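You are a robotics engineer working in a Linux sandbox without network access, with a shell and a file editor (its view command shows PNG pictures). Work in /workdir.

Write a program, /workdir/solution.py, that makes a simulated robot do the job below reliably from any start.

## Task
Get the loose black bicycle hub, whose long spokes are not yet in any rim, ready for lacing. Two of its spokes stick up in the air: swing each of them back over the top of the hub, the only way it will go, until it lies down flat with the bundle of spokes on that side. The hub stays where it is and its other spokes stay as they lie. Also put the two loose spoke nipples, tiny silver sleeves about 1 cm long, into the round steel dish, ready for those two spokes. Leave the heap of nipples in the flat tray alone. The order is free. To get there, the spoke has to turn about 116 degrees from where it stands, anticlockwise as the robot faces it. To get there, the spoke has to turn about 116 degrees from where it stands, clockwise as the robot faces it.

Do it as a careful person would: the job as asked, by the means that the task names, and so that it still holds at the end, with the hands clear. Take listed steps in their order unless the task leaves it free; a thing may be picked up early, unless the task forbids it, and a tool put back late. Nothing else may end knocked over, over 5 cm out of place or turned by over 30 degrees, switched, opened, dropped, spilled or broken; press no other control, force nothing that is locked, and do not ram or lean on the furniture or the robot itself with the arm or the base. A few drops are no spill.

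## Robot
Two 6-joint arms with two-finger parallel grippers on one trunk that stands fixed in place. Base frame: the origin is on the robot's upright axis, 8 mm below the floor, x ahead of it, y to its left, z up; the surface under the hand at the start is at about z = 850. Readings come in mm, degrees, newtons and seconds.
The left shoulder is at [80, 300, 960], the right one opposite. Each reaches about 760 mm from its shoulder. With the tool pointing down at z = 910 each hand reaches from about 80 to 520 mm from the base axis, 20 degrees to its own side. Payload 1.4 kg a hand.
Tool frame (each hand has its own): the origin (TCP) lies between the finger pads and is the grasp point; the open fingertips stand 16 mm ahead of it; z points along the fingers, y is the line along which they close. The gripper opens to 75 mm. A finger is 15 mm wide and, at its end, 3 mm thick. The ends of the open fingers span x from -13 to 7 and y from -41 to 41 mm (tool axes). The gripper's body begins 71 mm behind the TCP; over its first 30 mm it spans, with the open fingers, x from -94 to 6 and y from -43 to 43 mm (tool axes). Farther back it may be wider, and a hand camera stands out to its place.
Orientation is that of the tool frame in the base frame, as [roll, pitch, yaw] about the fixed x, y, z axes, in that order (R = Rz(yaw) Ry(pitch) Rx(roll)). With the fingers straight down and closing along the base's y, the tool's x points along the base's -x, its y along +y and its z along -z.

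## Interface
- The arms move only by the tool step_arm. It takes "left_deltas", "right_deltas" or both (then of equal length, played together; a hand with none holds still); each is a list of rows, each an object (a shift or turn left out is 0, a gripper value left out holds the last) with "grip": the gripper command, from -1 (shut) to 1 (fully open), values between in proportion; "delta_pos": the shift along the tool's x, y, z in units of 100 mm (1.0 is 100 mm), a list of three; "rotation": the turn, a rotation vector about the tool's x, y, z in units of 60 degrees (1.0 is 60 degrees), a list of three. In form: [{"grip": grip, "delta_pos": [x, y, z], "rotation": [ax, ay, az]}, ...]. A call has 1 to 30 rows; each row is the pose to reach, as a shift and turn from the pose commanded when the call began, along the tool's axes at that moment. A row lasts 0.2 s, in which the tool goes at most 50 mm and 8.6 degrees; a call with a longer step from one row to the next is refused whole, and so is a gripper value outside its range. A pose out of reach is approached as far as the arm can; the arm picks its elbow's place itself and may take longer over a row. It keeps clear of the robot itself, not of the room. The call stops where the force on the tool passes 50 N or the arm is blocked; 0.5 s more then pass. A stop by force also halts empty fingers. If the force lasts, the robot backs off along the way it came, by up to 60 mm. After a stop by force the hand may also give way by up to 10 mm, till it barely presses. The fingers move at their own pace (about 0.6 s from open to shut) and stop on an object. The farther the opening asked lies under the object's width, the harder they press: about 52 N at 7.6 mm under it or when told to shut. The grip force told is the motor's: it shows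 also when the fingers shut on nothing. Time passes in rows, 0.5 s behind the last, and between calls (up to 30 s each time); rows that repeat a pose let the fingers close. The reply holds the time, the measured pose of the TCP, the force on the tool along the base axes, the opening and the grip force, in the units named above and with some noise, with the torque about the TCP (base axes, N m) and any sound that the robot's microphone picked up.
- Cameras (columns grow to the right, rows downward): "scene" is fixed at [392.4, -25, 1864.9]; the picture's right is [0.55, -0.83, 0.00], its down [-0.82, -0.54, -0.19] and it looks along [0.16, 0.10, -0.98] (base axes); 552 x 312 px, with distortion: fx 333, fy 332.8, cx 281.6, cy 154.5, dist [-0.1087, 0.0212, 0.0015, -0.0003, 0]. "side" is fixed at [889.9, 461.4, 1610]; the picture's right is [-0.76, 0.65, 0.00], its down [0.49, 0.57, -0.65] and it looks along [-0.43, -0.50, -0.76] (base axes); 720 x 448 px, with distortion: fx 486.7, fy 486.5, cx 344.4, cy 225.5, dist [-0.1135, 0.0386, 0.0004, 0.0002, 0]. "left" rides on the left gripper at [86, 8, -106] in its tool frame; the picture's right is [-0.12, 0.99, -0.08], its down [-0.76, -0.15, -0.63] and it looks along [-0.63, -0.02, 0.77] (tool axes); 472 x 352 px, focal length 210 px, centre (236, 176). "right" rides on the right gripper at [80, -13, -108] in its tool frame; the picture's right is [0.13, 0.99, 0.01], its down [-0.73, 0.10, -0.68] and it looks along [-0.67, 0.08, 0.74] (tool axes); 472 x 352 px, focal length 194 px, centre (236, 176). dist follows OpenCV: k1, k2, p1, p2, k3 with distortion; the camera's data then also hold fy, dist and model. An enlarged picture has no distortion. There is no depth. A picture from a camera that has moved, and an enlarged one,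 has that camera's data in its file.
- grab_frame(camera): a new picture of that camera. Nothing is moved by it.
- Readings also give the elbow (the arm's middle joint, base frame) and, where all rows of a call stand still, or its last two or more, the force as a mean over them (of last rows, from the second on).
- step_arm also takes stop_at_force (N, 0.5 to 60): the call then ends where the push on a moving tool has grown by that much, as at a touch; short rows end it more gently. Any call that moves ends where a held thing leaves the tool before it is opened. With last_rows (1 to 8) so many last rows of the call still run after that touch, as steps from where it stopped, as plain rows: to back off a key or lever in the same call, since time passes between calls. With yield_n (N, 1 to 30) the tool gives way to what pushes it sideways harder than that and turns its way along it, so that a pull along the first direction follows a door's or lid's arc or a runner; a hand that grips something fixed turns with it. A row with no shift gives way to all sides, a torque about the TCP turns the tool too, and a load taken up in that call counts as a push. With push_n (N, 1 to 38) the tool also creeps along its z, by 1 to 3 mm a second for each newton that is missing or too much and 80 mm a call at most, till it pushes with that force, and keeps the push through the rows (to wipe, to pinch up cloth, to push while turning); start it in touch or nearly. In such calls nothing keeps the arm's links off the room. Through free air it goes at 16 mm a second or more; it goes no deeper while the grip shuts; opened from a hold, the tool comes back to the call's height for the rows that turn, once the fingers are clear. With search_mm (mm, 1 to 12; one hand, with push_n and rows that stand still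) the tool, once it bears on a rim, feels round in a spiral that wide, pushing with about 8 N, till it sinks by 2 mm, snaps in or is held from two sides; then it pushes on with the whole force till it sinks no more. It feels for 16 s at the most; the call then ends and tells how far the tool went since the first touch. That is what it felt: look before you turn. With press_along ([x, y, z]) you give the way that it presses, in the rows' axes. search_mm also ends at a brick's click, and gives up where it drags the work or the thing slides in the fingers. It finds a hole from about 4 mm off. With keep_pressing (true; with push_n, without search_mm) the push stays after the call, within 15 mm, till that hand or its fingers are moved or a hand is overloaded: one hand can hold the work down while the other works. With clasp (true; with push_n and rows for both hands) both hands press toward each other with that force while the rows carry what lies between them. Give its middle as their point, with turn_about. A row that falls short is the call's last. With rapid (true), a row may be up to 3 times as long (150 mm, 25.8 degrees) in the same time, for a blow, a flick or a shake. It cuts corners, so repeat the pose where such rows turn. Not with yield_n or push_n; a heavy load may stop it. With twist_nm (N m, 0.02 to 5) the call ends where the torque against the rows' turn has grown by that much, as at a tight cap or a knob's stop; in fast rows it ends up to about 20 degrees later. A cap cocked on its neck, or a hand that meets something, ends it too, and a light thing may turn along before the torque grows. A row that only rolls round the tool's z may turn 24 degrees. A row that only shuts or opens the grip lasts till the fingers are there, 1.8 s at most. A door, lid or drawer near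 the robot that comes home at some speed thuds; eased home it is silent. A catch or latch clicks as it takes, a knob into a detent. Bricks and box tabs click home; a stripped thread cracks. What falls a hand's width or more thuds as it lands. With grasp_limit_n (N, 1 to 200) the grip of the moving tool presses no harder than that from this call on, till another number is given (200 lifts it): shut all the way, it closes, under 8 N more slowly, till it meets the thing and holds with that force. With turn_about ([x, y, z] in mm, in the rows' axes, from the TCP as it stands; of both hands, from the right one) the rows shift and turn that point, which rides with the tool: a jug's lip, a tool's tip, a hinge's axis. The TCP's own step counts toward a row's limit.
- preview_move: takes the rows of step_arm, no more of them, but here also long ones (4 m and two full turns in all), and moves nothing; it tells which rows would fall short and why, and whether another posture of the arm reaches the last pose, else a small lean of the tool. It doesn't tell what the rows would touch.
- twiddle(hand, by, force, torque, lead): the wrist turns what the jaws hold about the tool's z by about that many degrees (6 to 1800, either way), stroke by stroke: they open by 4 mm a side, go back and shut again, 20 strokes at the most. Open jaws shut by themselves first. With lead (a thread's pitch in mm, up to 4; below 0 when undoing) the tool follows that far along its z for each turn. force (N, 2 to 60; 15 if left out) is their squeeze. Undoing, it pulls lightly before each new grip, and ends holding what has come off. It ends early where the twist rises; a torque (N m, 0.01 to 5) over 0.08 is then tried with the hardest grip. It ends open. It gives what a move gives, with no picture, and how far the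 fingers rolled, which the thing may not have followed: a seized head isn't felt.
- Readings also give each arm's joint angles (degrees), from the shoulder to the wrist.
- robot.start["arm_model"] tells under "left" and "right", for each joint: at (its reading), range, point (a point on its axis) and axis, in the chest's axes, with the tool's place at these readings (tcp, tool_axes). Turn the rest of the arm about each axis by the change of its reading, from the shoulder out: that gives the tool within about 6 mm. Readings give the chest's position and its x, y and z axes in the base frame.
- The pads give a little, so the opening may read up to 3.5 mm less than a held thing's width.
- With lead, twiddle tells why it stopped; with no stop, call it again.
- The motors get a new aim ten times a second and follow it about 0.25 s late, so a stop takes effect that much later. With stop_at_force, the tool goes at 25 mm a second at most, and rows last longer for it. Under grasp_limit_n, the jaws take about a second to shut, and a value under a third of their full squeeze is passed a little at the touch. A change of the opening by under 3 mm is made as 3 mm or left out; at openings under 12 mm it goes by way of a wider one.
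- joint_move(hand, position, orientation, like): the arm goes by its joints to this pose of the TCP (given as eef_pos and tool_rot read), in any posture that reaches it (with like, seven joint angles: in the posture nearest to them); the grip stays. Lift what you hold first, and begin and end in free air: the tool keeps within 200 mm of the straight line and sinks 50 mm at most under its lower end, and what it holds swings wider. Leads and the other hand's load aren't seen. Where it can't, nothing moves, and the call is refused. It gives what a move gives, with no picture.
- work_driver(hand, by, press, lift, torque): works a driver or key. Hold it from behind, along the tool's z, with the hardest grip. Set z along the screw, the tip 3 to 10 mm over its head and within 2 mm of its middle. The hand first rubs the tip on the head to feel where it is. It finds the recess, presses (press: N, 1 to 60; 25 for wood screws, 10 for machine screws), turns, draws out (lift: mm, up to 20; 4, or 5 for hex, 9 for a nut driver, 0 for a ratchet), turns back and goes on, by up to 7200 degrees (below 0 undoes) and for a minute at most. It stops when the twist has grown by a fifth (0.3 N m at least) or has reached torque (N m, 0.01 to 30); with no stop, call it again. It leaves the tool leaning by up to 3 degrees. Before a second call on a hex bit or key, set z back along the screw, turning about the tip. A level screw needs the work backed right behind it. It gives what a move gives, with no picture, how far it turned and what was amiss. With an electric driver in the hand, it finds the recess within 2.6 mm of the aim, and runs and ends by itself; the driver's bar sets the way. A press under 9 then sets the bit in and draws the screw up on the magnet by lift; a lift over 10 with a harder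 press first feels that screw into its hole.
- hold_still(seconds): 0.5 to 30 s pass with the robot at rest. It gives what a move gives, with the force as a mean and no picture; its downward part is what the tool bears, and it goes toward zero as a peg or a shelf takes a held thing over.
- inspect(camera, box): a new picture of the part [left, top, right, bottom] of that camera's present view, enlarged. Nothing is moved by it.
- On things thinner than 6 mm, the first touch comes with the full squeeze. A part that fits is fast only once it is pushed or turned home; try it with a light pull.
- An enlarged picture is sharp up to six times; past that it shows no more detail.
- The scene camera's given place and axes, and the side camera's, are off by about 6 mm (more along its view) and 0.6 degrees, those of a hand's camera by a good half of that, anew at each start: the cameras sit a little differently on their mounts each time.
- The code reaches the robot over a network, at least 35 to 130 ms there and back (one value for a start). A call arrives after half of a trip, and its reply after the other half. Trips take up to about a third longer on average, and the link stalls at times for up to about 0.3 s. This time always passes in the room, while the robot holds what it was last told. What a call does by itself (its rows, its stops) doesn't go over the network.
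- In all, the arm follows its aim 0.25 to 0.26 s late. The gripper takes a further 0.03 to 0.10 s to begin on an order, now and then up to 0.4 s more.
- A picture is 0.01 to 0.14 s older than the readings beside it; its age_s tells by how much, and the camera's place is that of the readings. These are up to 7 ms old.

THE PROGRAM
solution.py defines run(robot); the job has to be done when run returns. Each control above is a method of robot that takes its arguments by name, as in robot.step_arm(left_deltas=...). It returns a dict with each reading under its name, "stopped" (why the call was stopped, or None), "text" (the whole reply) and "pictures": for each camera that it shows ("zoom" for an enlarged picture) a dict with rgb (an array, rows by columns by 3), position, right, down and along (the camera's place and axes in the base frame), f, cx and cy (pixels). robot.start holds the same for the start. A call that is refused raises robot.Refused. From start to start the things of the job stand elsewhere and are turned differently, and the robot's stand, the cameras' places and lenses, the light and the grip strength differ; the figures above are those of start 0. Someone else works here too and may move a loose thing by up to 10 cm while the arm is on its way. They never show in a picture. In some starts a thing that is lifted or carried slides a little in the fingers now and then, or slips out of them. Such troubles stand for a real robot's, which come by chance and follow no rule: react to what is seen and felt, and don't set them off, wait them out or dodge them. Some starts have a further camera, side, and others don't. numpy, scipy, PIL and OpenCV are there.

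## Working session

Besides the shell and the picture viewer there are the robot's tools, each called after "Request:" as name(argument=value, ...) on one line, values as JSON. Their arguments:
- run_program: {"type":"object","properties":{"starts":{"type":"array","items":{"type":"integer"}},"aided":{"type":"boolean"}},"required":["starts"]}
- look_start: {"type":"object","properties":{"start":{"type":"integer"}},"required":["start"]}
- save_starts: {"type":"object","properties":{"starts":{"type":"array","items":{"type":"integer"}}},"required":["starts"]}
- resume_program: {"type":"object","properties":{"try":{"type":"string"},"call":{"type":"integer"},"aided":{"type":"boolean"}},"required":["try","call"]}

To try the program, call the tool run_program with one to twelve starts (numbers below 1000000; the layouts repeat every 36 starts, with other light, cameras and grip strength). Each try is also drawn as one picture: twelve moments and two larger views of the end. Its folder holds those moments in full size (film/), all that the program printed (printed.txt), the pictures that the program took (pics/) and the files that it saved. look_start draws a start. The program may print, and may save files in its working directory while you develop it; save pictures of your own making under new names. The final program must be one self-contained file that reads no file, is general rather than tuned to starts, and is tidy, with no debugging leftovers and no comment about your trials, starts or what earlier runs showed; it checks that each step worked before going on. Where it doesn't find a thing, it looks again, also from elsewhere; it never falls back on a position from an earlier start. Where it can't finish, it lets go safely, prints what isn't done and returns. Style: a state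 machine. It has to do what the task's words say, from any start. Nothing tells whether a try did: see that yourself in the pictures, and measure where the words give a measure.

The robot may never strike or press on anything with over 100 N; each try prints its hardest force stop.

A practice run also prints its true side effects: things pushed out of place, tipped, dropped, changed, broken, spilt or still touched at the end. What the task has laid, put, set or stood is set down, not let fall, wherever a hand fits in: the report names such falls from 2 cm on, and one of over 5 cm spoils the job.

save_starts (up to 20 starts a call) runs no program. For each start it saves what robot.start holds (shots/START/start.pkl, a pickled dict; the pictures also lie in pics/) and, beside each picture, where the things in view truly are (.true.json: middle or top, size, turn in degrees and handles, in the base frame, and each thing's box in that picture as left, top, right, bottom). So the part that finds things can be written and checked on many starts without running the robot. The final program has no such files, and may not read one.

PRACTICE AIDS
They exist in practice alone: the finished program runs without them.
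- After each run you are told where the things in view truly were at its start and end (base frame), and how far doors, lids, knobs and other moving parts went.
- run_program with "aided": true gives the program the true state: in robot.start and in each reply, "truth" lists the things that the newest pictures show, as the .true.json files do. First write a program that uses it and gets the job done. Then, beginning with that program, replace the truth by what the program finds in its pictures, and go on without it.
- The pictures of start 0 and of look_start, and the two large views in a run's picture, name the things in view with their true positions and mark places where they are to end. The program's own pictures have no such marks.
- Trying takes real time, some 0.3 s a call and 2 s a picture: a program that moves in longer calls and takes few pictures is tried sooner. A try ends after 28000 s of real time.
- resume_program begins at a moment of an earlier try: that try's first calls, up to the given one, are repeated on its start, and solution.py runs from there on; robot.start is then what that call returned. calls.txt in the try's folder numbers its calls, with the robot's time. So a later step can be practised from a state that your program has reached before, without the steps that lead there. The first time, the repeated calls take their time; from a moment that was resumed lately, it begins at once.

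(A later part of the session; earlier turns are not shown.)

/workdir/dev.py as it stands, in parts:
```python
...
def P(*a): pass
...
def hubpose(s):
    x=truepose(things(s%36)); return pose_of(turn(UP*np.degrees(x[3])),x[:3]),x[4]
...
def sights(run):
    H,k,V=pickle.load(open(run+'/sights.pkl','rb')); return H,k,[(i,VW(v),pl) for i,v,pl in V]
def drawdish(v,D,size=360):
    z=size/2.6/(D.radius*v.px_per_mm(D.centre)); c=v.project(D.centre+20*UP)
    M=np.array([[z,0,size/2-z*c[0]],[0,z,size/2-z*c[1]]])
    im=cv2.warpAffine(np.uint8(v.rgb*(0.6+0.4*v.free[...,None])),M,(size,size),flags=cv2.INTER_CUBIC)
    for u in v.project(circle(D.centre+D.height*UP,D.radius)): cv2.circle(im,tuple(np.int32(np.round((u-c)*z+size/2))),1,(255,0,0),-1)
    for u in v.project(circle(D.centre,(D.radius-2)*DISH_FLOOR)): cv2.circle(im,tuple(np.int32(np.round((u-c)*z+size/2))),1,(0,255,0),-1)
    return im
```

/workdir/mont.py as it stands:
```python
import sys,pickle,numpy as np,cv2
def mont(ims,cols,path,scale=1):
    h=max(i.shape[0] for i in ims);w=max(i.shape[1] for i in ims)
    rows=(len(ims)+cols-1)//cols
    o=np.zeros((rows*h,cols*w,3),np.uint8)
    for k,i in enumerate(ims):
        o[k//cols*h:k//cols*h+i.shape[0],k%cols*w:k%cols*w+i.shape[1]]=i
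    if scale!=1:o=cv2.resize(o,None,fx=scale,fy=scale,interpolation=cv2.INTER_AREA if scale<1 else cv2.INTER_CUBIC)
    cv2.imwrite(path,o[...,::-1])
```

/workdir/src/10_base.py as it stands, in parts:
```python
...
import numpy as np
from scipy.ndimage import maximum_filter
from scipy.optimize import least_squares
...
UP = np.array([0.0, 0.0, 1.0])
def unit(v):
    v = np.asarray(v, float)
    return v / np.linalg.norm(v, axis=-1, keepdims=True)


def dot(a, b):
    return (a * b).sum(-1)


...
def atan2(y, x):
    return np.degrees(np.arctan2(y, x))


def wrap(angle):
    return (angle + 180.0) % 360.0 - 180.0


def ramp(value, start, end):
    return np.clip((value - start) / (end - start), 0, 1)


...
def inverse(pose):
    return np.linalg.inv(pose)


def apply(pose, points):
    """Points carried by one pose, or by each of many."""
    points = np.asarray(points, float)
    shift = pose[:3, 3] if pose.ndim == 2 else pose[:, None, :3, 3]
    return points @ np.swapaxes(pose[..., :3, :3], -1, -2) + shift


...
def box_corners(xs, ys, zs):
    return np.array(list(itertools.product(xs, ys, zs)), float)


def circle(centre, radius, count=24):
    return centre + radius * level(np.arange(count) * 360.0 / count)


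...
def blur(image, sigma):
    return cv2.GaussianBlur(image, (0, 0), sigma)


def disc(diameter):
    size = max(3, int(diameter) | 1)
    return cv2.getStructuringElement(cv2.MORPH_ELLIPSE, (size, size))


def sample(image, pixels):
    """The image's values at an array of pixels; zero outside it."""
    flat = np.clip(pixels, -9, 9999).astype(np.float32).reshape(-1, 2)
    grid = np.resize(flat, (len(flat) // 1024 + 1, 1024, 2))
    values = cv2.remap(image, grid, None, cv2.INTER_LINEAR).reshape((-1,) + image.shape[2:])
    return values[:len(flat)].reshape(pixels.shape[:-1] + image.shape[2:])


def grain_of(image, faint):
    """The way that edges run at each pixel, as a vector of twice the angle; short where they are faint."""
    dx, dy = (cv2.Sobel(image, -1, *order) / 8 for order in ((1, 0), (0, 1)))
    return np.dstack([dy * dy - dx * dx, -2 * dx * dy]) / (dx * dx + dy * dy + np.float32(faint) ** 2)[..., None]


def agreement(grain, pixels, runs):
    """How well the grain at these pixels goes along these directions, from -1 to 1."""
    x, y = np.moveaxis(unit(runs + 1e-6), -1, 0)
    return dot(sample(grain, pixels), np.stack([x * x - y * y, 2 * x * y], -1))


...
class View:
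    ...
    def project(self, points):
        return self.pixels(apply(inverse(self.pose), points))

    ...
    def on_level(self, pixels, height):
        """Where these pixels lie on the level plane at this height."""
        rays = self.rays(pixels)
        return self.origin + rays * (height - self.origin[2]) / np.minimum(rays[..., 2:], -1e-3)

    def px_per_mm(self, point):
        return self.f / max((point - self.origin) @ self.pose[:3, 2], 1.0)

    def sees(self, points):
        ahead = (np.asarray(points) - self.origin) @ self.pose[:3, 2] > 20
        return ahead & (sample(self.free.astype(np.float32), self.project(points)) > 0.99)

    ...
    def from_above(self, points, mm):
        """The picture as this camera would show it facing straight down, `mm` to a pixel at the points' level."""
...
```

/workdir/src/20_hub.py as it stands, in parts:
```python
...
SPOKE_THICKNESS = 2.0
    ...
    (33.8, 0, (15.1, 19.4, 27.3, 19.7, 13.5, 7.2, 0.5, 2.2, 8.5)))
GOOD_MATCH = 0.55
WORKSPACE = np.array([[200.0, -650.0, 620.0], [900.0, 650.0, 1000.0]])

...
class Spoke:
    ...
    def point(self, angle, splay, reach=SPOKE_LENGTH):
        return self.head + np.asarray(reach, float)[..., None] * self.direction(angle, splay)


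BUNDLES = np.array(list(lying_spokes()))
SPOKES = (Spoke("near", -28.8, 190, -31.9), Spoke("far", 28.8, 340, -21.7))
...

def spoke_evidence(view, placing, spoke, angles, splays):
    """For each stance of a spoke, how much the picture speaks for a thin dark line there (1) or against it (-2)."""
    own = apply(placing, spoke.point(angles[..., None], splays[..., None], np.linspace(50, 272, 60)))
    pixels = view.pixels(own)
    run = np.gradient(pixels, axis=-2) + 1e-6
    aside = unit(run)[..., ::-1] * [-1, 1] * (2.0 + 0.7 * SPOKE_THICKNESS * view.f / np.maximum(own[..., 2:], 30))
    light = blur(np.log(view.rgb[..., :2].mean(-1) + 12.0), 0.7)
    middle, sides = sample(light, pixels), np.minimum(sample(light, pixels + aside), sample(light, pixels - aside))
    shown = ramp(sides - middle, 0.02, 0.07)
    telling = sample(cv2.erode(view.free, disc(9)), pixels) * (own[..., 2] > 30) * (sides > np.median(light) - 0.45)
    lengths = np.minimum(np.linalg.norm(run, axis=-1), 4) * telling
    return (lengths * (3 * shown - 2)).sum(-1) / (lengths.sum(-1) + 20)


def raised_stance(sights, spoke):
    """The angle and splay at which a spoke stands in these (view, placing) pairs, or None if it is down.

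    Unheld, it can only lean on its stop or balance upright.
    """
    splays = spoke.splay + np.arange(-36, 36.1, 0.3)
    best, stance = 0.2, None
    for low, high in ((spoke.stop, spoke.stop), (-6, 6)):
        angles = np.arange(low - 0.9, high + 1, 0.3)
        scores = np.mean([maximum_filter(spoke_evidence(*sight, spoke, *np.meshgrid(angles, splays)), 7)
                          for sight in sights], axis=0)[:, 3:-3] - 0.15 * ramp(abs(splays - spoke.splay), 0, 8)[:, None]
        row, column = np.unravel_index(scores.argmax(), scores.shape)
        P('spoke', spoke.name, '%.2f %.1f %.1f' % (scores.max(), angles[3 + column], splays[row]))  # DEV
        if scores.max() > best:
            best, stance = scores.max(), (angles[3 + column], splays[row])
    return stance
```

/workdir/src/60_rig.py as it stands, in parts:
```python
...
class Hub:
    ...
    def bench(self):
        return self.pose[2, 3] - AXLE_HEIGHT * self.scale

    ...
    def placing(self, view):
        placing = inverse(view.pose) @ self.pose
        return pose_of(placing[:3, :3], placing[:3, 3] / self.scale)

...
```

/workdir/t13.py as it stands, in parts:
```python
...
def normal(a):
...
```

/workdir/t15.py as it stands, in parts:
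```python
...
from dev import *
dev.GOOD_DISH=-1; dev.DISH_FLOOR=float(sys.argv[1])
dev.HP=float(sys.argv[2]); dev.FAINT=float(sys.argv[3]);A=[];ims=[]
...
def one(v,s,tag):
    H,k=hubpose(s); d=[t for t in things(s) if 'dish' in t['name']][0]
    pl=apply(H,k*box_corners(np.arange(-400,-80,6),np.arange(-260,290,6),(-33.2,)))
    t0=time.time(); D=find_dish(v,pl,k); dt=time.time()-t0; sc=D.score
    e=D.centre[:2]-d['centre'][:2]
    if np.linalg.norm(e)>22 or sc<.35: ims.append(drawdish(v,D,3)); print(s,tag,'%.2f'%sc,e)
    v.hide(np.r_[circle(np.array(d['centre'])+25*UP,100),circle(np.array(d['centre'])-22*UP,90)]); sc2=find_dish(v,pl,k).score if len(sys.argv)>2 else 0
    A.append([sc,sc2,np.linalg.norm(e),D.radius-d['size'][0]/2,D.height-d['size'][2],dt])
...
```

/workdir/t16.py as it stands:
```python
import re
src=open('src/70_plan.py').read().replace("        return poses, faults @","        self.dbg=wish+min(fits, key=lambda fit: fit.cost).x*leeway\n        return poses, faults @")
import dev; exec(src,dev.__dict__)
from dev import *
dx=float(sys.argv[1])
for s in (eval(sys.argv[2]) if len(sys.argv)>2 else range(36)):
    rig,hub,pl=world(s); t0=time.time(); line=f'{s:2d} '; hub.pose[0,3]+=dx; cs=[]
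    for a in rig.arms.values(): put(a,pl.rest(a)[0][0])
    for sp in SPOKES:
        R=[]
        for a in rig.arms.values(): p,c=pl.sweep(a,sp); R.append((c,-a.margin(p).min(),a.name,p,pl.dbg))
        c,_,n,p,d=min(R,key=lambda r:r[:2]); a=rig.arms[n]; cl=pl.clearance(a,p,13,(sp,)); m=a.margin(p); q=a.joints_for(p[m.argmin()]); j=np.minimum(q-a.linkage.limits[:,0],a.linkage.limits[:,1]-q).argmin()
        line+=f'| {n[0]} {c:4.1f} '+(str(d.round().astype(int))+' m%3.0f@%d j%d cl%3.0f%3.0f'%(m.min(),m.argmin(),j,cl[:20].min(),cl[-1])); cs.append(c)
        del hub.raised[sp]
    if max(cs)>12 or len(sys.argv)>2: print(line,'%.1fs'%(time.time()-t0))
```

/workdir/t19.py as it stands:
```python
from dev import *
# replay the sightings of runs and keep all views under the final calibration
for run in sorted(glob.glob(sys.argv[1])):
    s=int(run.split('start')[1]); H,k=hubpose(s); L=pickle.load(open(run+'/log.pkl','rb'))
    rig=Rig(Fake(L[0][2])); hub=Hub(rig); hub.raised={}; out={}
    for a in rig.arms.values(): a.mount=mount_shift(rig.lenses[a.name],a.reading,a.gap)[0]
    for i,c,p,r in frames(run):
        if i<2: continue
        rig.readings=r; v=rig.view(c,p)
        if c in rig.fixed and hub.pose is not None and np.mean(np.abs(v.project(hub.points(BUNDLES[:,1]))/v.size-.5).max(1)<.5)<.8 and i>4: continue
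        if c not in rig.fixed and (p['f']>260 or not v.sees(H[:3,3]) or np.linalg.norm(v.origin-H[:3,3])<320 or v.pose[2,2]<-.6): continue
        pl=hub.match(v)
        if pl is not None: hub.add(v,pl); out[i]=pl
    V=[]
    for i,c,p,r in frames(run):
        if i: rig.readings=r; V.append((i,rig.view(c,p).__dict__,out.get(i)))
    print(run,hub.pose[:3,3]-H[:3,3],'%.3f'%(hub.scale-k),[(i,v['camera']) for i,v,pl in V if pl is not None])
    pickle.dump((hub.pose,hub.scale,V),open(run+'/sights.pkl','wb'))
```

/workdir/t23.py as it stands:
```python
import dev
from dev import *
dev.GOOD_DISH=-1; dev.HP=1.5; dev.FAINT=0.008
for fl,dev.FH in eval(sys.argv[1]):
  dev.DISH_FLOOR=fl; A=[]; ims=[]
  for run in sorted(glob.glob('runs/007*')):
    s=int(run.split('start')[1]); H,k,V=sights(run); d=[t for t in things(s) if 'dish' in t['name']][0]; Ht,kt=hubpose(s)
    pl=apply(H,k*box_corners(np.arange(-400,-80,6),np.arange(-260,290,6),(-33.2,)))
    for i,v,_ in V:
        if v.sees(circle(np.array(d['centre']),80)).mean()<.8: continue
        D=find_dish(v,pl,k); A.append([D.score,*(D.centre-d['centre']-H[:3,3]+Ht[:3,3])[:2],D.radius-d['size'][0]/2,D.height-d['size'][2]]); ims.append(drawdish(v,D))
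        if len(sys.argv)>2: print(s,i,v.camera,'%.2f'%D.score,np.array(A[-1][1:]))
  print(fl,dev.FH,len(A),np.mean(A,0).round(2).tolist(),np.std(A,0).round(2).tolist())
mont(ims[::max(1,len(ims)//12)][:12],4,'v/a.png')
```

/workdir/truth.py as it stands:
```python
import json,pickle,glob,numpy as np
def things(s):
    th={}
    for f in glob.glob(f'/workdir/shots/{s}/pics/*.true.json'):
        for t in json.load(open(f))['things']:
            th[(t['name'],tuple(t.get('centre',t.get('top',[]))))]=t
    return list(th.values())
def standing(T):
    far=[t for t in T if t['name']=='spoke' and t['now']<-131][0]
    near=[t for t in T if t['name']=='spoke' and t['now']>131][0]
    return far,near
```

View /workdir/v/a.png

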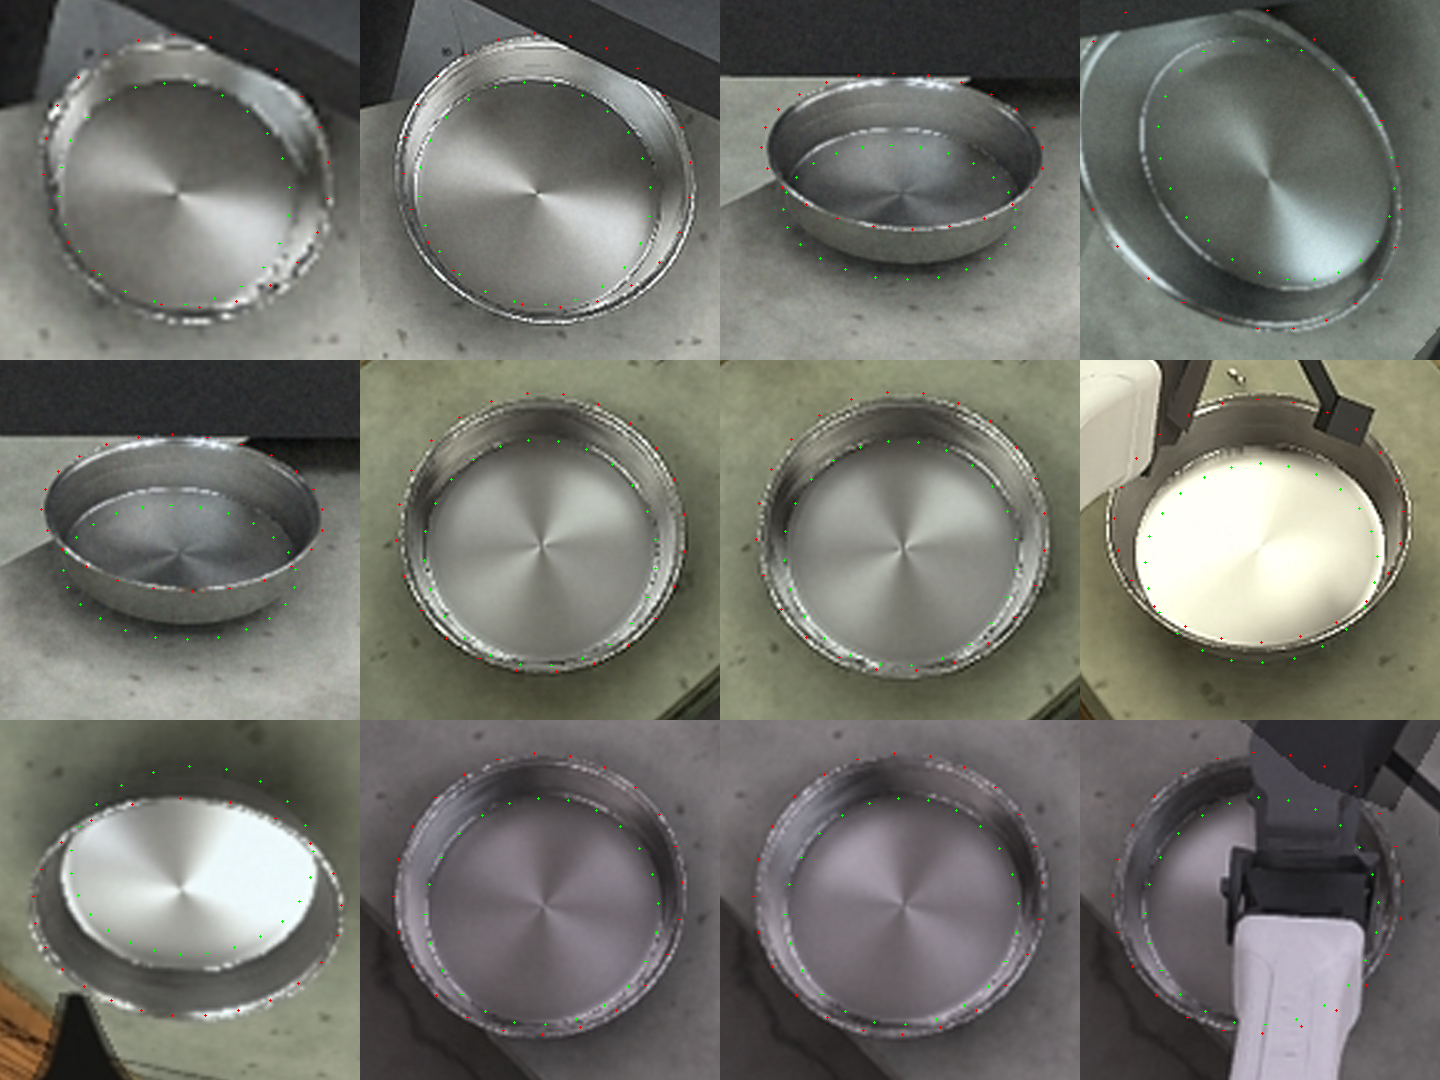

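```bash
cd /workdir && cat > src/35_dish.py <<'E'


# ---------------------------------------------------------------- finding the dish

DISH_SIZE, DISH_SIZE_DOUBT = np.array([76.5, 43.5]), np.array([5.0, 3.0])  # nominal radius and height
FLOOR_RADIUS, FLOOR_HEIGHT = 0.85, 0.29  # as shares of the rim's
GOOD_DISH = 0.28


class Dish:
    def __init__(self, centre, radius, height):
        self.centre, self.radius, self.height = centre, radius, height  # the centre is on the bench

    @property
    def floor(self):
        return self.centre + FLOOR_HEIGHT * self.height * UP

    def outline(self, margin):
        return np.vstack([circle(self.centre + z * UP, self.radius + margin) for z in (0, self.height)])

    def beyond_rim(self, points):
        return np.linalg.norm((points - self.centre)[..., :2], axis=-1) - self.radius


def find_dish(view, places, scale, good=GOOD_DISH):
    """The dish near one of these places on the bench, told by the gleaming edges of its rim and floor, or None."""
    view = view.from_above(np.r_[places - [130, 130, 0], places + [130, 130, 0]], 2.0)
    light = np.log(view.rgb.mean(-1) + 15.0)
    detail = blur(light, 0.6) - blur(light, 1.5)
    sharp = np.dstack([grain_of(detail, 0.008), np.tanh(detail / 0.04)]) * cv2.erode(view.free, disc(9))[..., None]
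    soft, ring = blur(sharp, 1.5), circle(np.zeros(3), 1.0, 60)

    def scores(dishes, marks):
        centre, radius, height = dishes[:, None, :3], dishes[:, None, 3:4], dishes[:, None, 4:]
        rim = centre + radius * ring + height * UP
        floor = centre + FLOOR_RADIUS * radius * ring + FLOOR_HEIGHT * height * UP
        entry = floor + (view.origin - floor) * (rim - floor)[..., 2:] / (view.origin - floor)[..., 2:] - centre
        inside = np.linalg.norm(entry[..., :2], axis=-1) < radius[..., 0] - 2
        shown = inside | (dot(entry, ring) > radius[..., 0] + 2)
        pixels = view.project(np.stack([rim, floor]))
        fit = agreement(marks[..., :2], pixels, np.roll(pixels, 1, -2) - np.roll(pixels, -1, -2))
        gleam = sample(marks[..., 2], pixels)
        oddness = ((dishes[:, 3:] / scale - DISH_SIZE) / DISH_SIZE_DOUBT) ** 2
        return ((fit[0] + gleam[0] + fit[1] * shown + gleam[1] * inside).sum(-1) / (2.0 + shown + inside).sum(-1)
                - 0.01 * oddness.sum(-1))

    groups = [np.c_[places, np.tile(scale * (DISH_SIZE + [more, 0]), (len(places), 1))] for more in (-5, 0, 5)]
    dishes, rough = np.vstack(groups), np.concatenate([scores(group, soft) for group in groups])
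    rng, found = np.random.default_rng(0), None
    for _ in range(8):
        dish = dishes[rough.argmax()]
        rough[np.linalg.norm(dishes - dish, axis=1) < 10] = -9
        for spread in (1.5, 1.0, 0.8, 0.5, 0.3, 0.15):
            trials = dish + rng.normal(size=(400, 5)) * spread * [3, 3, 0, 2, 3]
            dish = trials[np.argsort(-scores(trials, soft if spread >= 1 else sharp))[:5]].mean(0)
        score = scores(dish[None], sharp)[0]
        if score > good:
            found, good = Dish(dish[:3], dish[3] + 2.5, dish[4] + 2.0), score
            found.score = score  # DEV
    P('dish', view.camera, found and ('%.2f' % good, found.centre, round(found.radius), round(found.height)))  # DEV
    return found
E
sed -i 's/dev.DISH_FLOOR=float(sys.argv\[1\])//; s/dev.HP=.*;A=\[\];/A=[];/; /^def drawdish/,/return cv2.getRect/d; s/drawdish(v,D,3)/drawdish(v,D)/; s/or sc<.35/or sc<.26/; s/>22/>28/' t15.py
sed -i 's/circle(D.centre,(D.radius-2)\*DISH_FLOOR)/circle(D.floor,(D.radius-2.5)*FLOOR_RADIUS)/' dev.py; python3 t15.py
```

```text
Traceback (most recent call last):
  File "/workdir/t15.py", line 16, in <module>
    for c in('scene','side'): one(mkview(c,st['pictures'][c],st),s,c)
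                              ~~~^^^^^^^^^^^^^^^^^^^^^^^^^^^^^^^^^^^^
  File "/workdir/t15.py", line 8, in one
    t0=time.time(); D=find_dish(v,pl,k); dt=time.time()-t0; sc=D.score
                                                               ^^^^^^^
AttributeError: 'NoneType' object has no attribute 'score'
```

```bash
cd /workdir && sed -i 's/find_dish(v,pl,k)/find_dish(v,pl,k,-1)/g' t15.py t23.py; python3 t15.py 1 1
```

```text
9 scene 0.37 [29.8 17.1]
10 scene 0.24 [-4.2 13. ]
33 scene 0.25 [-1.7  8.7]
[[0.24, 0.32, 0.44, 0.58, 0.65], [0.11, 0.14, 0.17, 0.21, 0.28], [0.88, 3.09, 7.92, 15.08, 34.4], [-4.73, -2.51, 0.47, 2.41, 5.42], [-4.27, -2.34, 0.93, 3.97, 5.65], [0.57, 0.6, 0.63, 0.66, 0.77]]
```

```bash
cd /workdir
cat > t24.py <<'E'
from dev import *
ims=[]
for run in sorted(glob.glob('runs/007*')):
    s=int(run.split('start')[1]); H,k,V=sights(run); n=0
    for i,v,_ in V:
        if not (v.camera in('left','right') and v.f>260 or i in(8,9)): continue
        for y in (-120,130):
            c=apply(H,k*np.array([-182,y,-30.]))
            if not v.sees(c): continue
            t=v.from_above(circle(c,45),0.4); L=np.log(t.rgb.mean(-1)+15); d=np.abs(blur(L,0.8)-blur(L,1.6)); fr=cv2.erode(t.free,disc(15))>0
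            e=np.sqrt(blur(d*d,1.5))*fr
            print(s,i,v.camera,'%.1f'%v.px_per_mm(c),(1000*np.percentile(e[fr],[50,90,97,99.5,100])))
            ims.append(np.vstack([np.uint8(t.rgb),np.uint8(np.clip(np.dstack([e]*3)*5000,0,255))])[:,:224])
mont([cv2.resize(i,(170,340),interpolation=cv2.INTER_AREA) for i in ims],11,'v/a.png')
E
python3 t24.py
```

```text
17 8 scene 0.8 [  2.    3.7   8.7  51.3 114.8]
17 8 scene 0.8 [  2.    3.7   9.6  39.5 101.3]
17 9 side 1.3 [  2.9   4.7   7.8  37.9 104.7]
17 9 side 1.2 [ 2.7  4.7  8.2 36.  92.2]
17 31 left 3.7 [ 2.9  4.2  7.9 56.9 90.8]
17 34 left 3.3 [ 2.9  4.3  7.7 55.  80.3]
17 58 left 3.6 [  3.1   4.7   8.5  57.8 117.3]
17 61 left 3.6 [  3.1   6.1  40.3  60.6 106.1]
3 8 scene 0.5 [ 1.1  2.7  7.8 31.6 69.5]
3 8 scene 0.5 [  1.3  13.7  34.3  62.7 121.3]
3 9 side 0.8 [  1.2   2.8   9.   58.9 149.8]
3 9 side 0.7 [  1.6  27.8  50.4  70.4 122.6]
3 33 right 4.1 [  1.5   3.   10.1  64.4 112.3]
3 36 right 3.6 [  1.6   2.8   9.4  66.9 112.3]
31 8 scene 0.5 [ 0.8  2.   5.6 20.5 36.8]
31 8 scene 0.5 [ 0.7  1.9  5.9 18.7 38.9]
31 9 side 0.9 [  2.2  25.6  98.6 151.4 222.1]
31 9 side 1.1 [  2.3   4.2  11.8  87.8 190.4]
31 33 right 4.1 [  2.3   3.6  10.9  64.4 138.1]
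31 36 right 3.9 [  2.5   3.9  10.8  63.9 129.1]
31 60 left 4.3 [  3.8   5.4  10.8  78.7 125.6]
31 63 left 4.0 [  3.6   5.1  10.6  68.7 118.7]
```

View /workdir/v/a.png

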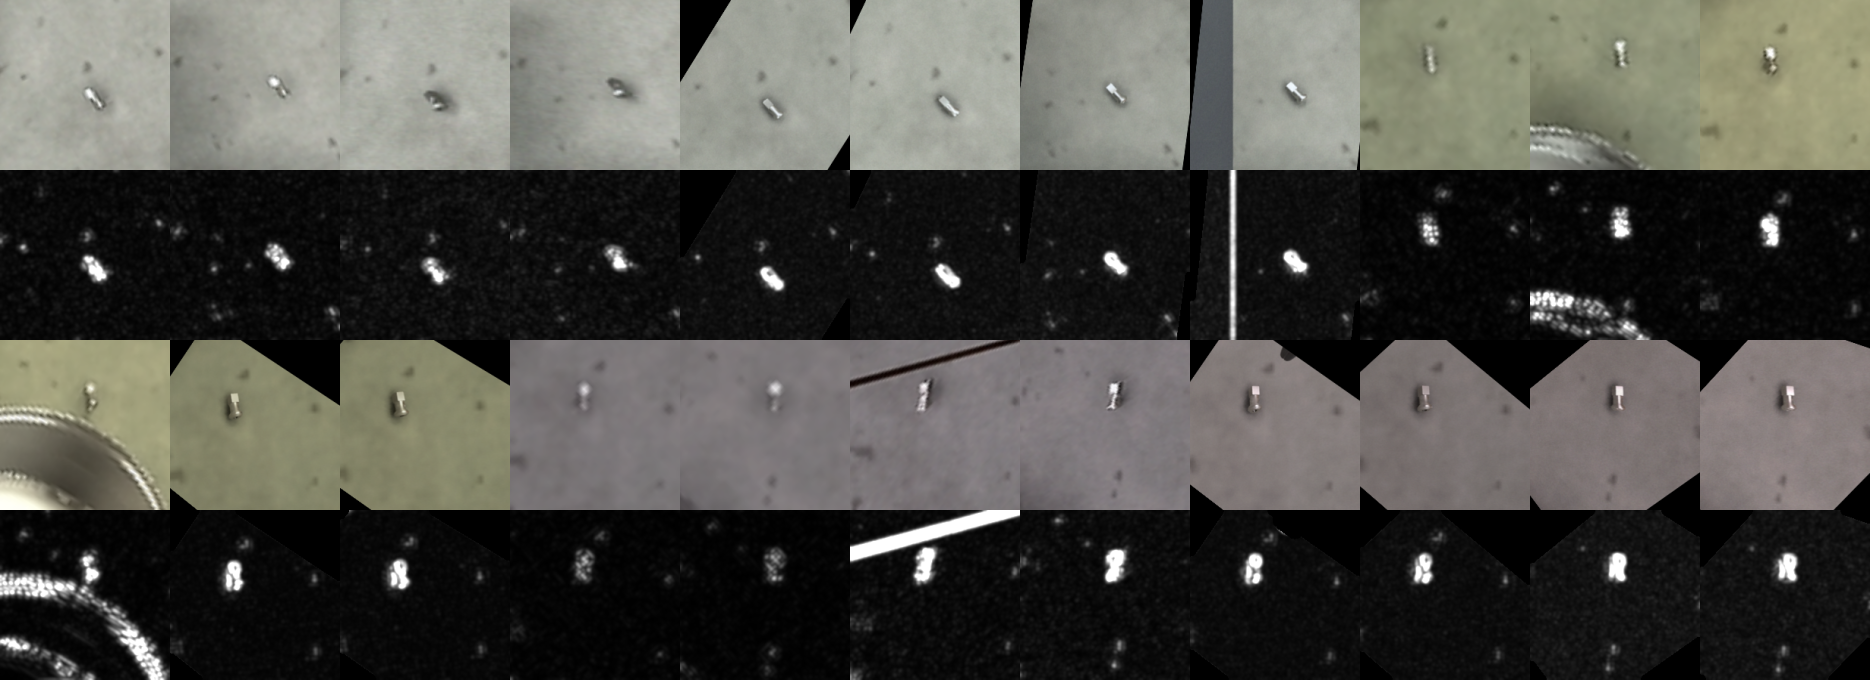

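```bash
cd /workdir && python3 - <<'E'
from dev import *
for s in range(40):
    H,k=hubpose(s)
    for t in things(s):
        if t['name'] not in('spoke','steel parts dish','spoke nipple','spoked rear hub'): print(s,t['name'],(apply(inverse(H),t.get('centre',t.get('top')))/k).round(),t.get('size'))
print(sorted((t['tilt'],round(wrap(t['yaw']-atan2(*hubpose(s)[0][1::-1,0])))) for s in range(40) for t in things(s) if t['name']=='spoke nipple'))
E
cat > src/37_nipple.py <<'E'


# ---------------------------------------------------------------- finding the nipples

NIPPLE_RADIUS = 2.8
NIPPLE_PATCH = np.array([15.0, 7.5])  # length and width of the patch of sharp edges that a nipple makes


class Nipple:
    def __init__(self, position, heading, likeness):
        self.position, self.heading, self.likeness = position, heading, likeness  # the position is under its middle


def find_nipples(view, area):
    """The nipples on the level patch that these points span: small, oblong and far sharper than what they lie on."""
    mm = 0.4
    view = view.from_above(area + NIPPLE_RADIUS * UP, mm)
    light = np.log(view.rgb.mean(-1) + 15.0)
    sharpness = np.sqrt(blur((blur(light, 0.8) - blur(light, 1.6)) ** 2, 1.5))
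    hidden = cv2.erode(view.free, disc(7), borderValue=0) == 0
    count, labels = cv2.connectedComponents(
        cv2.morphologyEx(np.uint8((sharpness > 0.026) | hidden), cv2.MORPH_CLOSE, disc(7)))
    nipples = []
    for label, box in enumerate(find_objects(labels), 1):
        patch = labels[box] == label
        if not 40 < patch.sum() * mm ** 2 < 250 or hidden[box][patch].any():
            continue
        points = view.on_level(np.argwhere(patch)[:, ::-1] + [box[1].start, box[0].start],
                               area[0, 2] + NIPPLE_RADIUS)
        spreads, axes = np.linalg.eigh(np.cov(points[:, :2].T))
        misfit = (np.sqrt(13 * spreads[::-1]) - NIPPLE_PATCH) / [4.0, 3.0]
        likeness = np.exp(-0.5 * misfit @ misfit) * ramp(np.percentile(sharpness[box][patch], 90), 0.03, 0.06)
        P('patch', view.camera, points.mean(0), np.sqrt(13 * spreads[::-1]), '%.3f %.2f' % (np.percentile(sharpness[box][patch], 90), likeness))  # DEV
        if likeness > 0.25:
            nipples.append(Nipple(points.mean(0) - NIPPLE_RADIUS * UP, atan2(axes[1, 1], axes[0, 1]), likeness))
    return nipples
E
sed -i 's/from scipy.ndimage import maximum_filter/from scipy.ndimage import find_objects, maximum_filter/' src/10_base.py
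sed -i 's/    count, labels = cv2.conn/    _, labels = cv2.conn/' src/37_nipple.py
cat > t25.py <<'E'
import dev
from dev import *
for run in sorted(glob.glob('runs/007*')):
    s=int(run.split('start')[1]); H,k,V=sights(run); n=0
    for i,v,_ in V:
        if not (v.camera in('left','right') and v.f>260 or i in(8,9)): continue
        dev.P=lambda _,c,p,*a: print(s,i,c,(apply(inverse(H),p)/k)[:2],*a)
        N=find_nipples(v,apply(H,k*box_corners((-380,-60),(-300,300),(-33.2,)))); print('     ->',[round(n.heading-atan2(H[1,0],H[0,0]))%180 for n in N])
E
python3 t25.py
```

```text
0 rear axle nut [-261. -656.  -29.] [18.0, 16.0, 10.0]
2 rear axle nut [-328. -768.  -29.] [16.0, 14.0, 8.0]
2 front axle nut [-223. -752.  -29.] [14.0, 12.0, 8.0]
2 spoke key [-145. -731.  -29.] [37.0, 37.0, 8.0]
3 tiny yellow leaf [-32. 506. -32.] [9.0, 12.0, 2.0]
4 rear axle nut [-310. -715.  -29.] [16.0, 14.0, 8.0]
4 front axle nut [-233. -764.  -29.] [14.0, 12.0, 8.0]
5 reflector bag [  -9. -514.   -1.] [204.0, 116.0, 58.0]
6 rear axle nut [-245. -690.  -29.] [16.0, 14.0, 9.0]
6 front axle nut [-228. -757.  -29.] [14.0, 13.0, 9.0]
6 spoke key [-142. -731.  -29.] [38.0, 38.0, 9.0]
6 reflector bag [  -3. -537.   -0.] [182.0, 103.0, 52.0]
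6 spanner [-215. -835.  -29.] [187.0, 33.0, 10.0]
6 sponge [-278. -961.  -16.] None
35 rear axle nut [-295. -744.  -29.] [17.0, 14.0, 9.0]
35 spoke key [-142. -731.  -29.] [39.0, 39.0, 9.0]
35 front axle nut [-254. -780.  -29.] [15.0, 13.0, 9.0]
35 reflector bag [  -4. -537.   -1.] [184.0, 105.0, 52.0]
35 spanner [-215. -836.  -29.] [189.0, 33.0, 10.0]
36 rear axle nut [-261. -656.  -29.] [18.0, 16.0, 10.0]
38 rear axle nut [-328. -768.  -29.] [16.0, 14.0, 8.0]
38 front axle nut [-223. -752.  -29.] [14.0, 12.0, 8.0]
38 spoke key [-145. -731.  -29.] [37.0, 37.0, 8.0]
38 spanner [-203. -813.  -29.] [182.0, 32.0, 9.0]
38 reflector bag [  -6. -537.   -1.] [178.0, 101.0, 50.0]
[(82, -90), (82, -90), (82, -90), (82, -90), (82, -90), (82, -90), (82, -90), (82, -90), (82, -90), (82, -90), (82, -90), (82, -90), (82, -90), (82, -90), (82, -90), (82, -90), (82, -90), (82, -90), (82, -90), (82, -90), (82, -90), (82, -90), (82, -90), (82, -90), (82, -90), (82, -90), (82, -90), (82, -90), (82, -90), (82, -90), (82, -90), (82, -90), (82, -90), (82, -90), (82, -90), (82, -90)]
17 8 scene [-172.9  120.6] [13.8  7.3] 0.069 0.95
17 8 scene [-363.   250.6] [33.7 10.2] 0.060 0.00
17 8 scene [-406.9  207.4] [23.9  9.1] 0.049 0.04
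17 8 scene [-183.2 -129.4] [14.8  6.9] 0.081 0.98
17 8 scene [-409.8   46.4] [23.7  2.8] 0.034 0.00
17 8 scene [-327.7  -27. ] [55.8  6.8] 0.055 0.00
17 8 scene [-348.6 -234.6] [23.9  3. ] 0.036 0.01
17 8 scene [-420.5 -183.8] [34.5  4.1] 0.046 0.00
     -> [88, 88]
17 9 side [-174.1  119.8] [13.1  6.6] 0.065 0.85
17 9 side [-329.8  168.4] [24.5  3.2] 0.042 0.01
17 9 side [-264.3   91.6] [14.1  3.3] 0.038 0.10
17 9 side [-364.7  129.5] [26.8  9. ] 0.039 0.00
17 9 side [-183.9 -130.6] [14.6  6.3] 0.078 0.92
     -> [85, 86]
17 31 left [-188.3 -132.6] [14.4  6.4] 0.071 0.92
     -> [92]
17 34 left [-184.7 -133.9] [14.7  6.7] 0.063 0.97
     -> [94]
17 58 left [-180.9  122.6] [14.5  6.5] 0.092 0.94
     -> [93]
17 61 left [-176.2  119.5] [13.9  7.2] 0.094 0.96
     -> [93]
3 8 scene [-358.2  273.2] [15.6  6.1] 0.036 0.19
3 8 scene [-359.5  189.3] [18.3  6.9] 0.044 0.32
3 8 scene [-177.8  145.9] [15.1  7.6] 0.071 1.00
3 8 scene [-194.6  103. ] [13.2  6.3] 0.036 0.16
3 8 scene [-173.5   87. ] [23.8  5.7] 0.047 0.04
3 8 scene [-359.7   96.7] [18.6  6.2] 0.039 0.18
3 8 scene [-160.5   70.7] [17.8  9.1] 0.043 0.30
3 8 scene [-148.6   13.7] [33.5  8.1] 0.049 0.00
3 8 scene [-170.1   14. ] [14.5  4.8] 0.056 0.57
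3 8 scene [-77.9  -8.4] [18.8  9. ] 0.043 0.24
3 8 scene [-49.  -15.3] [11.5  6. ] 0.039 0.19
3 8 scene [-75.4 -33.7] [24.   3.2] 0.049 0.02
3 8 scene [-285.4  -14.4] [16.8  3.6] 0.039 0.12
3 8 scene [-227.5  -35.3] [42.3  7.7] 0.046 0.00
3 8 scene [-362.2  -31.9] [22.4  5.2] 0.045 0.07
3 8 scene [-286.6  -35.2] [14.   4.9] 0.047 0.38
3 8 scene [-360.4  -65.9] [46.6  7.8] 0.039 0.00
3 8 scene [-189.  -107.5] [12.5  6.5] 0.050 0.53
3 8 scene [ -63.9 -124.4] [20.2  7.1] 0.065 0.43
3 8 scene [-361.  -116.8] [24.   8.7] 0.045 0.04
3 8 scene [-363.  -175.9] [17.7  4.3] 0.042 0.18
3 8 scene [-117.6 -228.3] [7.6 5.6] 0.101 0.15
3 8 scene [-123.9 -242.1] [20.2  5.3] 0.070 0.33
     -> [80, 87, 114, 82, 139, 102, 77, 61]
3 9 side [-378.3  219.3] [8.3 6.3] 0.035 0.04
3 9 side [-179.6  140. ] [24.2  8. ] 0.065 0.07
3 9 side [-228.3  107.6] [36.5  5.8] 0.063 0.00
3 9 side [-75.8  84.4] [16.7  3.6] 0.044 0.18
3 9 side [-177.3   78. ] [21.6  5.1] 0.064 0.18
3 9 side [-62.5  65.9] [14.4  4.6] 0.054 0.48
3 9 side [-75.8  37.8] [18.   4.1] 0.046 0.21
3 9 side [-61.   25.3] [20.   8.2] 0.044 0.20
3 9 side [-63.8 -51.8] [20.7  4.1] 0.053 0.14
3 9 side [-63.2 -88.3] [10.1  4.5] 0.054 0.23
3 9 side [-188.5 -106.3] [15.9  8. ] 0.082 0.96
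3 9 side [-357.5 -117.9] [59.2  1.7] 0.034 0.00
     -> [90, 95]
3 33 right [-192.3 -109.3] [15.4  8.2] 0.084 0.97
     -> [85]
3 36 right [-194.5 -108.4] [14.7  8.9] 0.085 0.90
     -> [89]
31 8 scene [-361.    46.5] [13.8  6.3] 0.033 0.09
31 8 scene [-360.8   -2.4] [17.6  6.3] 0.042 0.29
31 8 scene [-269.9  -62.5] [34.3  6.6] 0.035 0.00
31 8 scene [-102.2 -192.1] [131.5   2.6] 0.043 0.00
31 8 scene [ -57.1 -167.8] [54.4  4.5] 0.040 0.00
31 8 scene [ -54.7 -219. ] [113.8   2.3] 0.040 0.00
31 8 scene [ -89.6 -224.9] [106.2   2.9] 0.042 0.00
31 8 scene [ -64.8 -201.2] [23.5  3.9] 0.041 0.02
31 8 scene [ -75.2 -243. ] [26.4  2.1] 0.042 0.00
31 8 scene [ -82.2 -271. ] [31.6  2.4] 0.040 0.00
     -> [109]
31 9 side [-178.   145.5] [17.5  8.9] 0.106 0.74
31 9 side [-293.1    7.3] [8.6 5.5] 0.045 0.11
31 9 side [-188.4 -104.9] [19.   8.4] 0.100 0.58
     -> [80, 78]
31 33 right [-193.5 -106.9] [16.   8.2] 0.091 0.94
     -> [84]
31 36 right [-193.6 -106.9] [15.3  8.5] 0.085 0.95
     -> [87]
31 60 left [-181.1  144.5] [14.7  8.8] 0.099 0.90
     -> [90]
31 63 left [-180.9  144.4] [13.9  9.4] 0.090 0.79
     -> [90]
```

```bash
cd /workdir && python3 - <<'E'
p='/workdir/src/20_hub.py'; s=open(p).read()
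a=s.index("\n\ndef spoke_evidence")
s=s[:a].rstrip('\n')+'''


def spoke_evidence(view, placing, spoke, angles, splays):
    """For each stance of a spoke, along how many pixels a thin dark line shows there, and along how many it could."""
    telling = cv2.erode(view.free, disc(9))
    lying = np.array([*BUNDLES, *([other.head, other.point(FLAT_ANGLE, other.splay)] for other in SPOKES)])
    width = 3 + 4 * view.f / np.linalg.norm(placing[:3, 3])
    cv2.polylines(telling, np.int32(view.pixels(apply(placing, lying)).round()), False, 0, int(width))
    own = apply(placing, spoke.point(angles[..., None], splays[..., None], np.linspace(50, 272, 60)))
    pixels = view.pixels(own)
    run = np.gradient(pixels, axis=-2) + 1e-6
    aside = unit(run)[..., ::-1] * [-1, 1] * (2.0 + 0.7 * SPOKE_THICKNESS * view.f / np.maximum(own[..., 2:], 30))
    light = blur(np.log(view.rgb[..., :2].mean(-1) + 12.0), 0.7)
    middle, sides = sample(light, pixels), np.minimum(sample(light, pixels + aside), sample(light, pixels - aside))
    lengths = np.minimum(np.linalg.norm(run, axis=-1), 3) * sample(telling, pixels)
    lengths *= (own[..., 2] > 30) & (sides > np.median(light) - 0.45)
    return dot(lengths, ramp(sides - middle, 0.02, 0.07)), lengths.sum(-1)


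def raised_stance(sights, spoke):
    """The angle and splay at which a spoke stands in these (view, placing) pairs, or None if it is down.

    Unheld, it can only lean on its stop or balance upright.
    """
    splays = spoke.splay + np.arange(-36, 36.1, 0.3)
    best, stance = GOOD_STANCE, None
    for low, high in ((spoke.stop, spoke.stop), (-6, 6)):
        angles = np.arange(low - 0.9, high + 1, 0.3)
        shown, possible = np.stack([spoke_evidence(*sight, spoke, *np.meshgrid(angles, splays)) for sight in sights], 1)
        scores = (maximum_filter(shown, (1, 7, 7)).sum(0) / (maximum_filter(possible, (1, 7, 7)).sum(0) + 60))[:, 3:-3]
        row, column = np.unravel_index(scores.argmax(), scores.shape)
        P('spoke', spoke.name, '%.2f %.1f %.1f' % (scores.max(), angles[3 + column], splays[row]))  # DEV
        if scores.max() > best:
            best, stance = scores.max(), (angles[3 + column], splays[row])
    return stance
'''
s=s.replace("GOOD_MATCH = 0.55\n","FLAT_ANGLE = 94.5  # from upright, when a spoke's tip is on the cloth\nGOOD_MATCH, GOOD_STANCE = 0.55, 0.45\n")
open(p,'w').write(s)
E
cat > t20.py <<'E'
import dev; dev.P=lambda *a:print(*a[2:],end=' | ')
from dev import *
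G={'17':[(11,13,15,18,19),(36,38,40,44,45),(63,65,67,69,70)],'3':[(12,14,16,2,3)],'31':[(12,14,16,2,3),(40,42,44,47),(65,67,69,72)]}
for s,gs in G.items():
    H,k,V=sights('runs/007_start'+s)
    for g in gs:
      for gg in (g,g[:3]):
        S=[(v,pl) for i,v,pl in V if i in gg]; print(s,len(S),end=': ')
        for sp in SPOKES: raised_stance(S,sp)
        print()
E
python3 t20.py
```

```text
17 5: 0.67 -31.9 2.6 | 0.21 -2.1 15.2 | 0.71 -21.7 -1.7 | 0.34 -6.0 -20.3 | 
17 3: 0.59 -31.9 4.1 | 0.16 2.1 -13.9 | 0.63 -21.7 -2.3 | 0.27 -5.7 -20.9 | 
17 5: 0.10 -31.9 -32.5 | 0.15 6.0 -10.9 | 0.72 -21.7 -3.8 | 0.39 -5.7 -20.3 | 
17 3: 0.18 -31.9 -32.5 | 0.15 0.9 -13.9 | 0.61 -21.7 -3.8 | 0.28 -6.0 -21.5 | 
17 5: 0.09 -31.9 -32.5 | 0.13 6.0 -10.6 | 0.12 -21.7 -22.4 | 0.06 -0.6 11.5 | 
17 3: 0.13 -31.9 -32.2 | 0.15 6.0 -10.6 | 0.15 -21.7 -22.1 | 0.06 -0.6 19.3 | 
3 5: 0.70 -31.9 3.2 | 0.25 6.0 -22.0 | 0.81 -21.7 -1.7 | 0.30 4.8 -30.8 | 
3 3: 0.44 -31.9 3.2 | 0.26 -5.4 -22.6 | 0.75 -21.7 -0.5 | 0.37 6.0 -29.0 | 
31 5: 0.81 -31.9 1.7 | 0.39 -5.4 -25.3 | 0.86 -21.7 -2.6 | 0.38 6.0 -26.0 | 
31 3: 0.72 -31.9 2.9 | 0.66 -5.4 -25.3 | 0.80 -21.7 -2.6 | 0.53 6.0 -27.5 | 
31 4: 0.12 -31.9 2.6 | 0.21 -3.6 -33.1 | 0.83 -21.7 -3.2 | 0.57 -6.0 -31.7 | 
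31 3: 0.11 -31.9 2.3 | 0.21 -3.6 -33.1 | 0.81 -21.7 -3.2 | 0.59 -6.0 -31.7 | 
31 4: 0.10 -31.9 -18.4 | 0.17 2.1 -27.1 | 0.07 -21.7 -29.3 | 0.13 4.5 -2.3 | 
31 3: 0.10 -31.9 -18.4 | 0.17 0.9 -28.6 | 0.07 -21.7 -16.7 | 0.14 4.5 -2.3 | 
```

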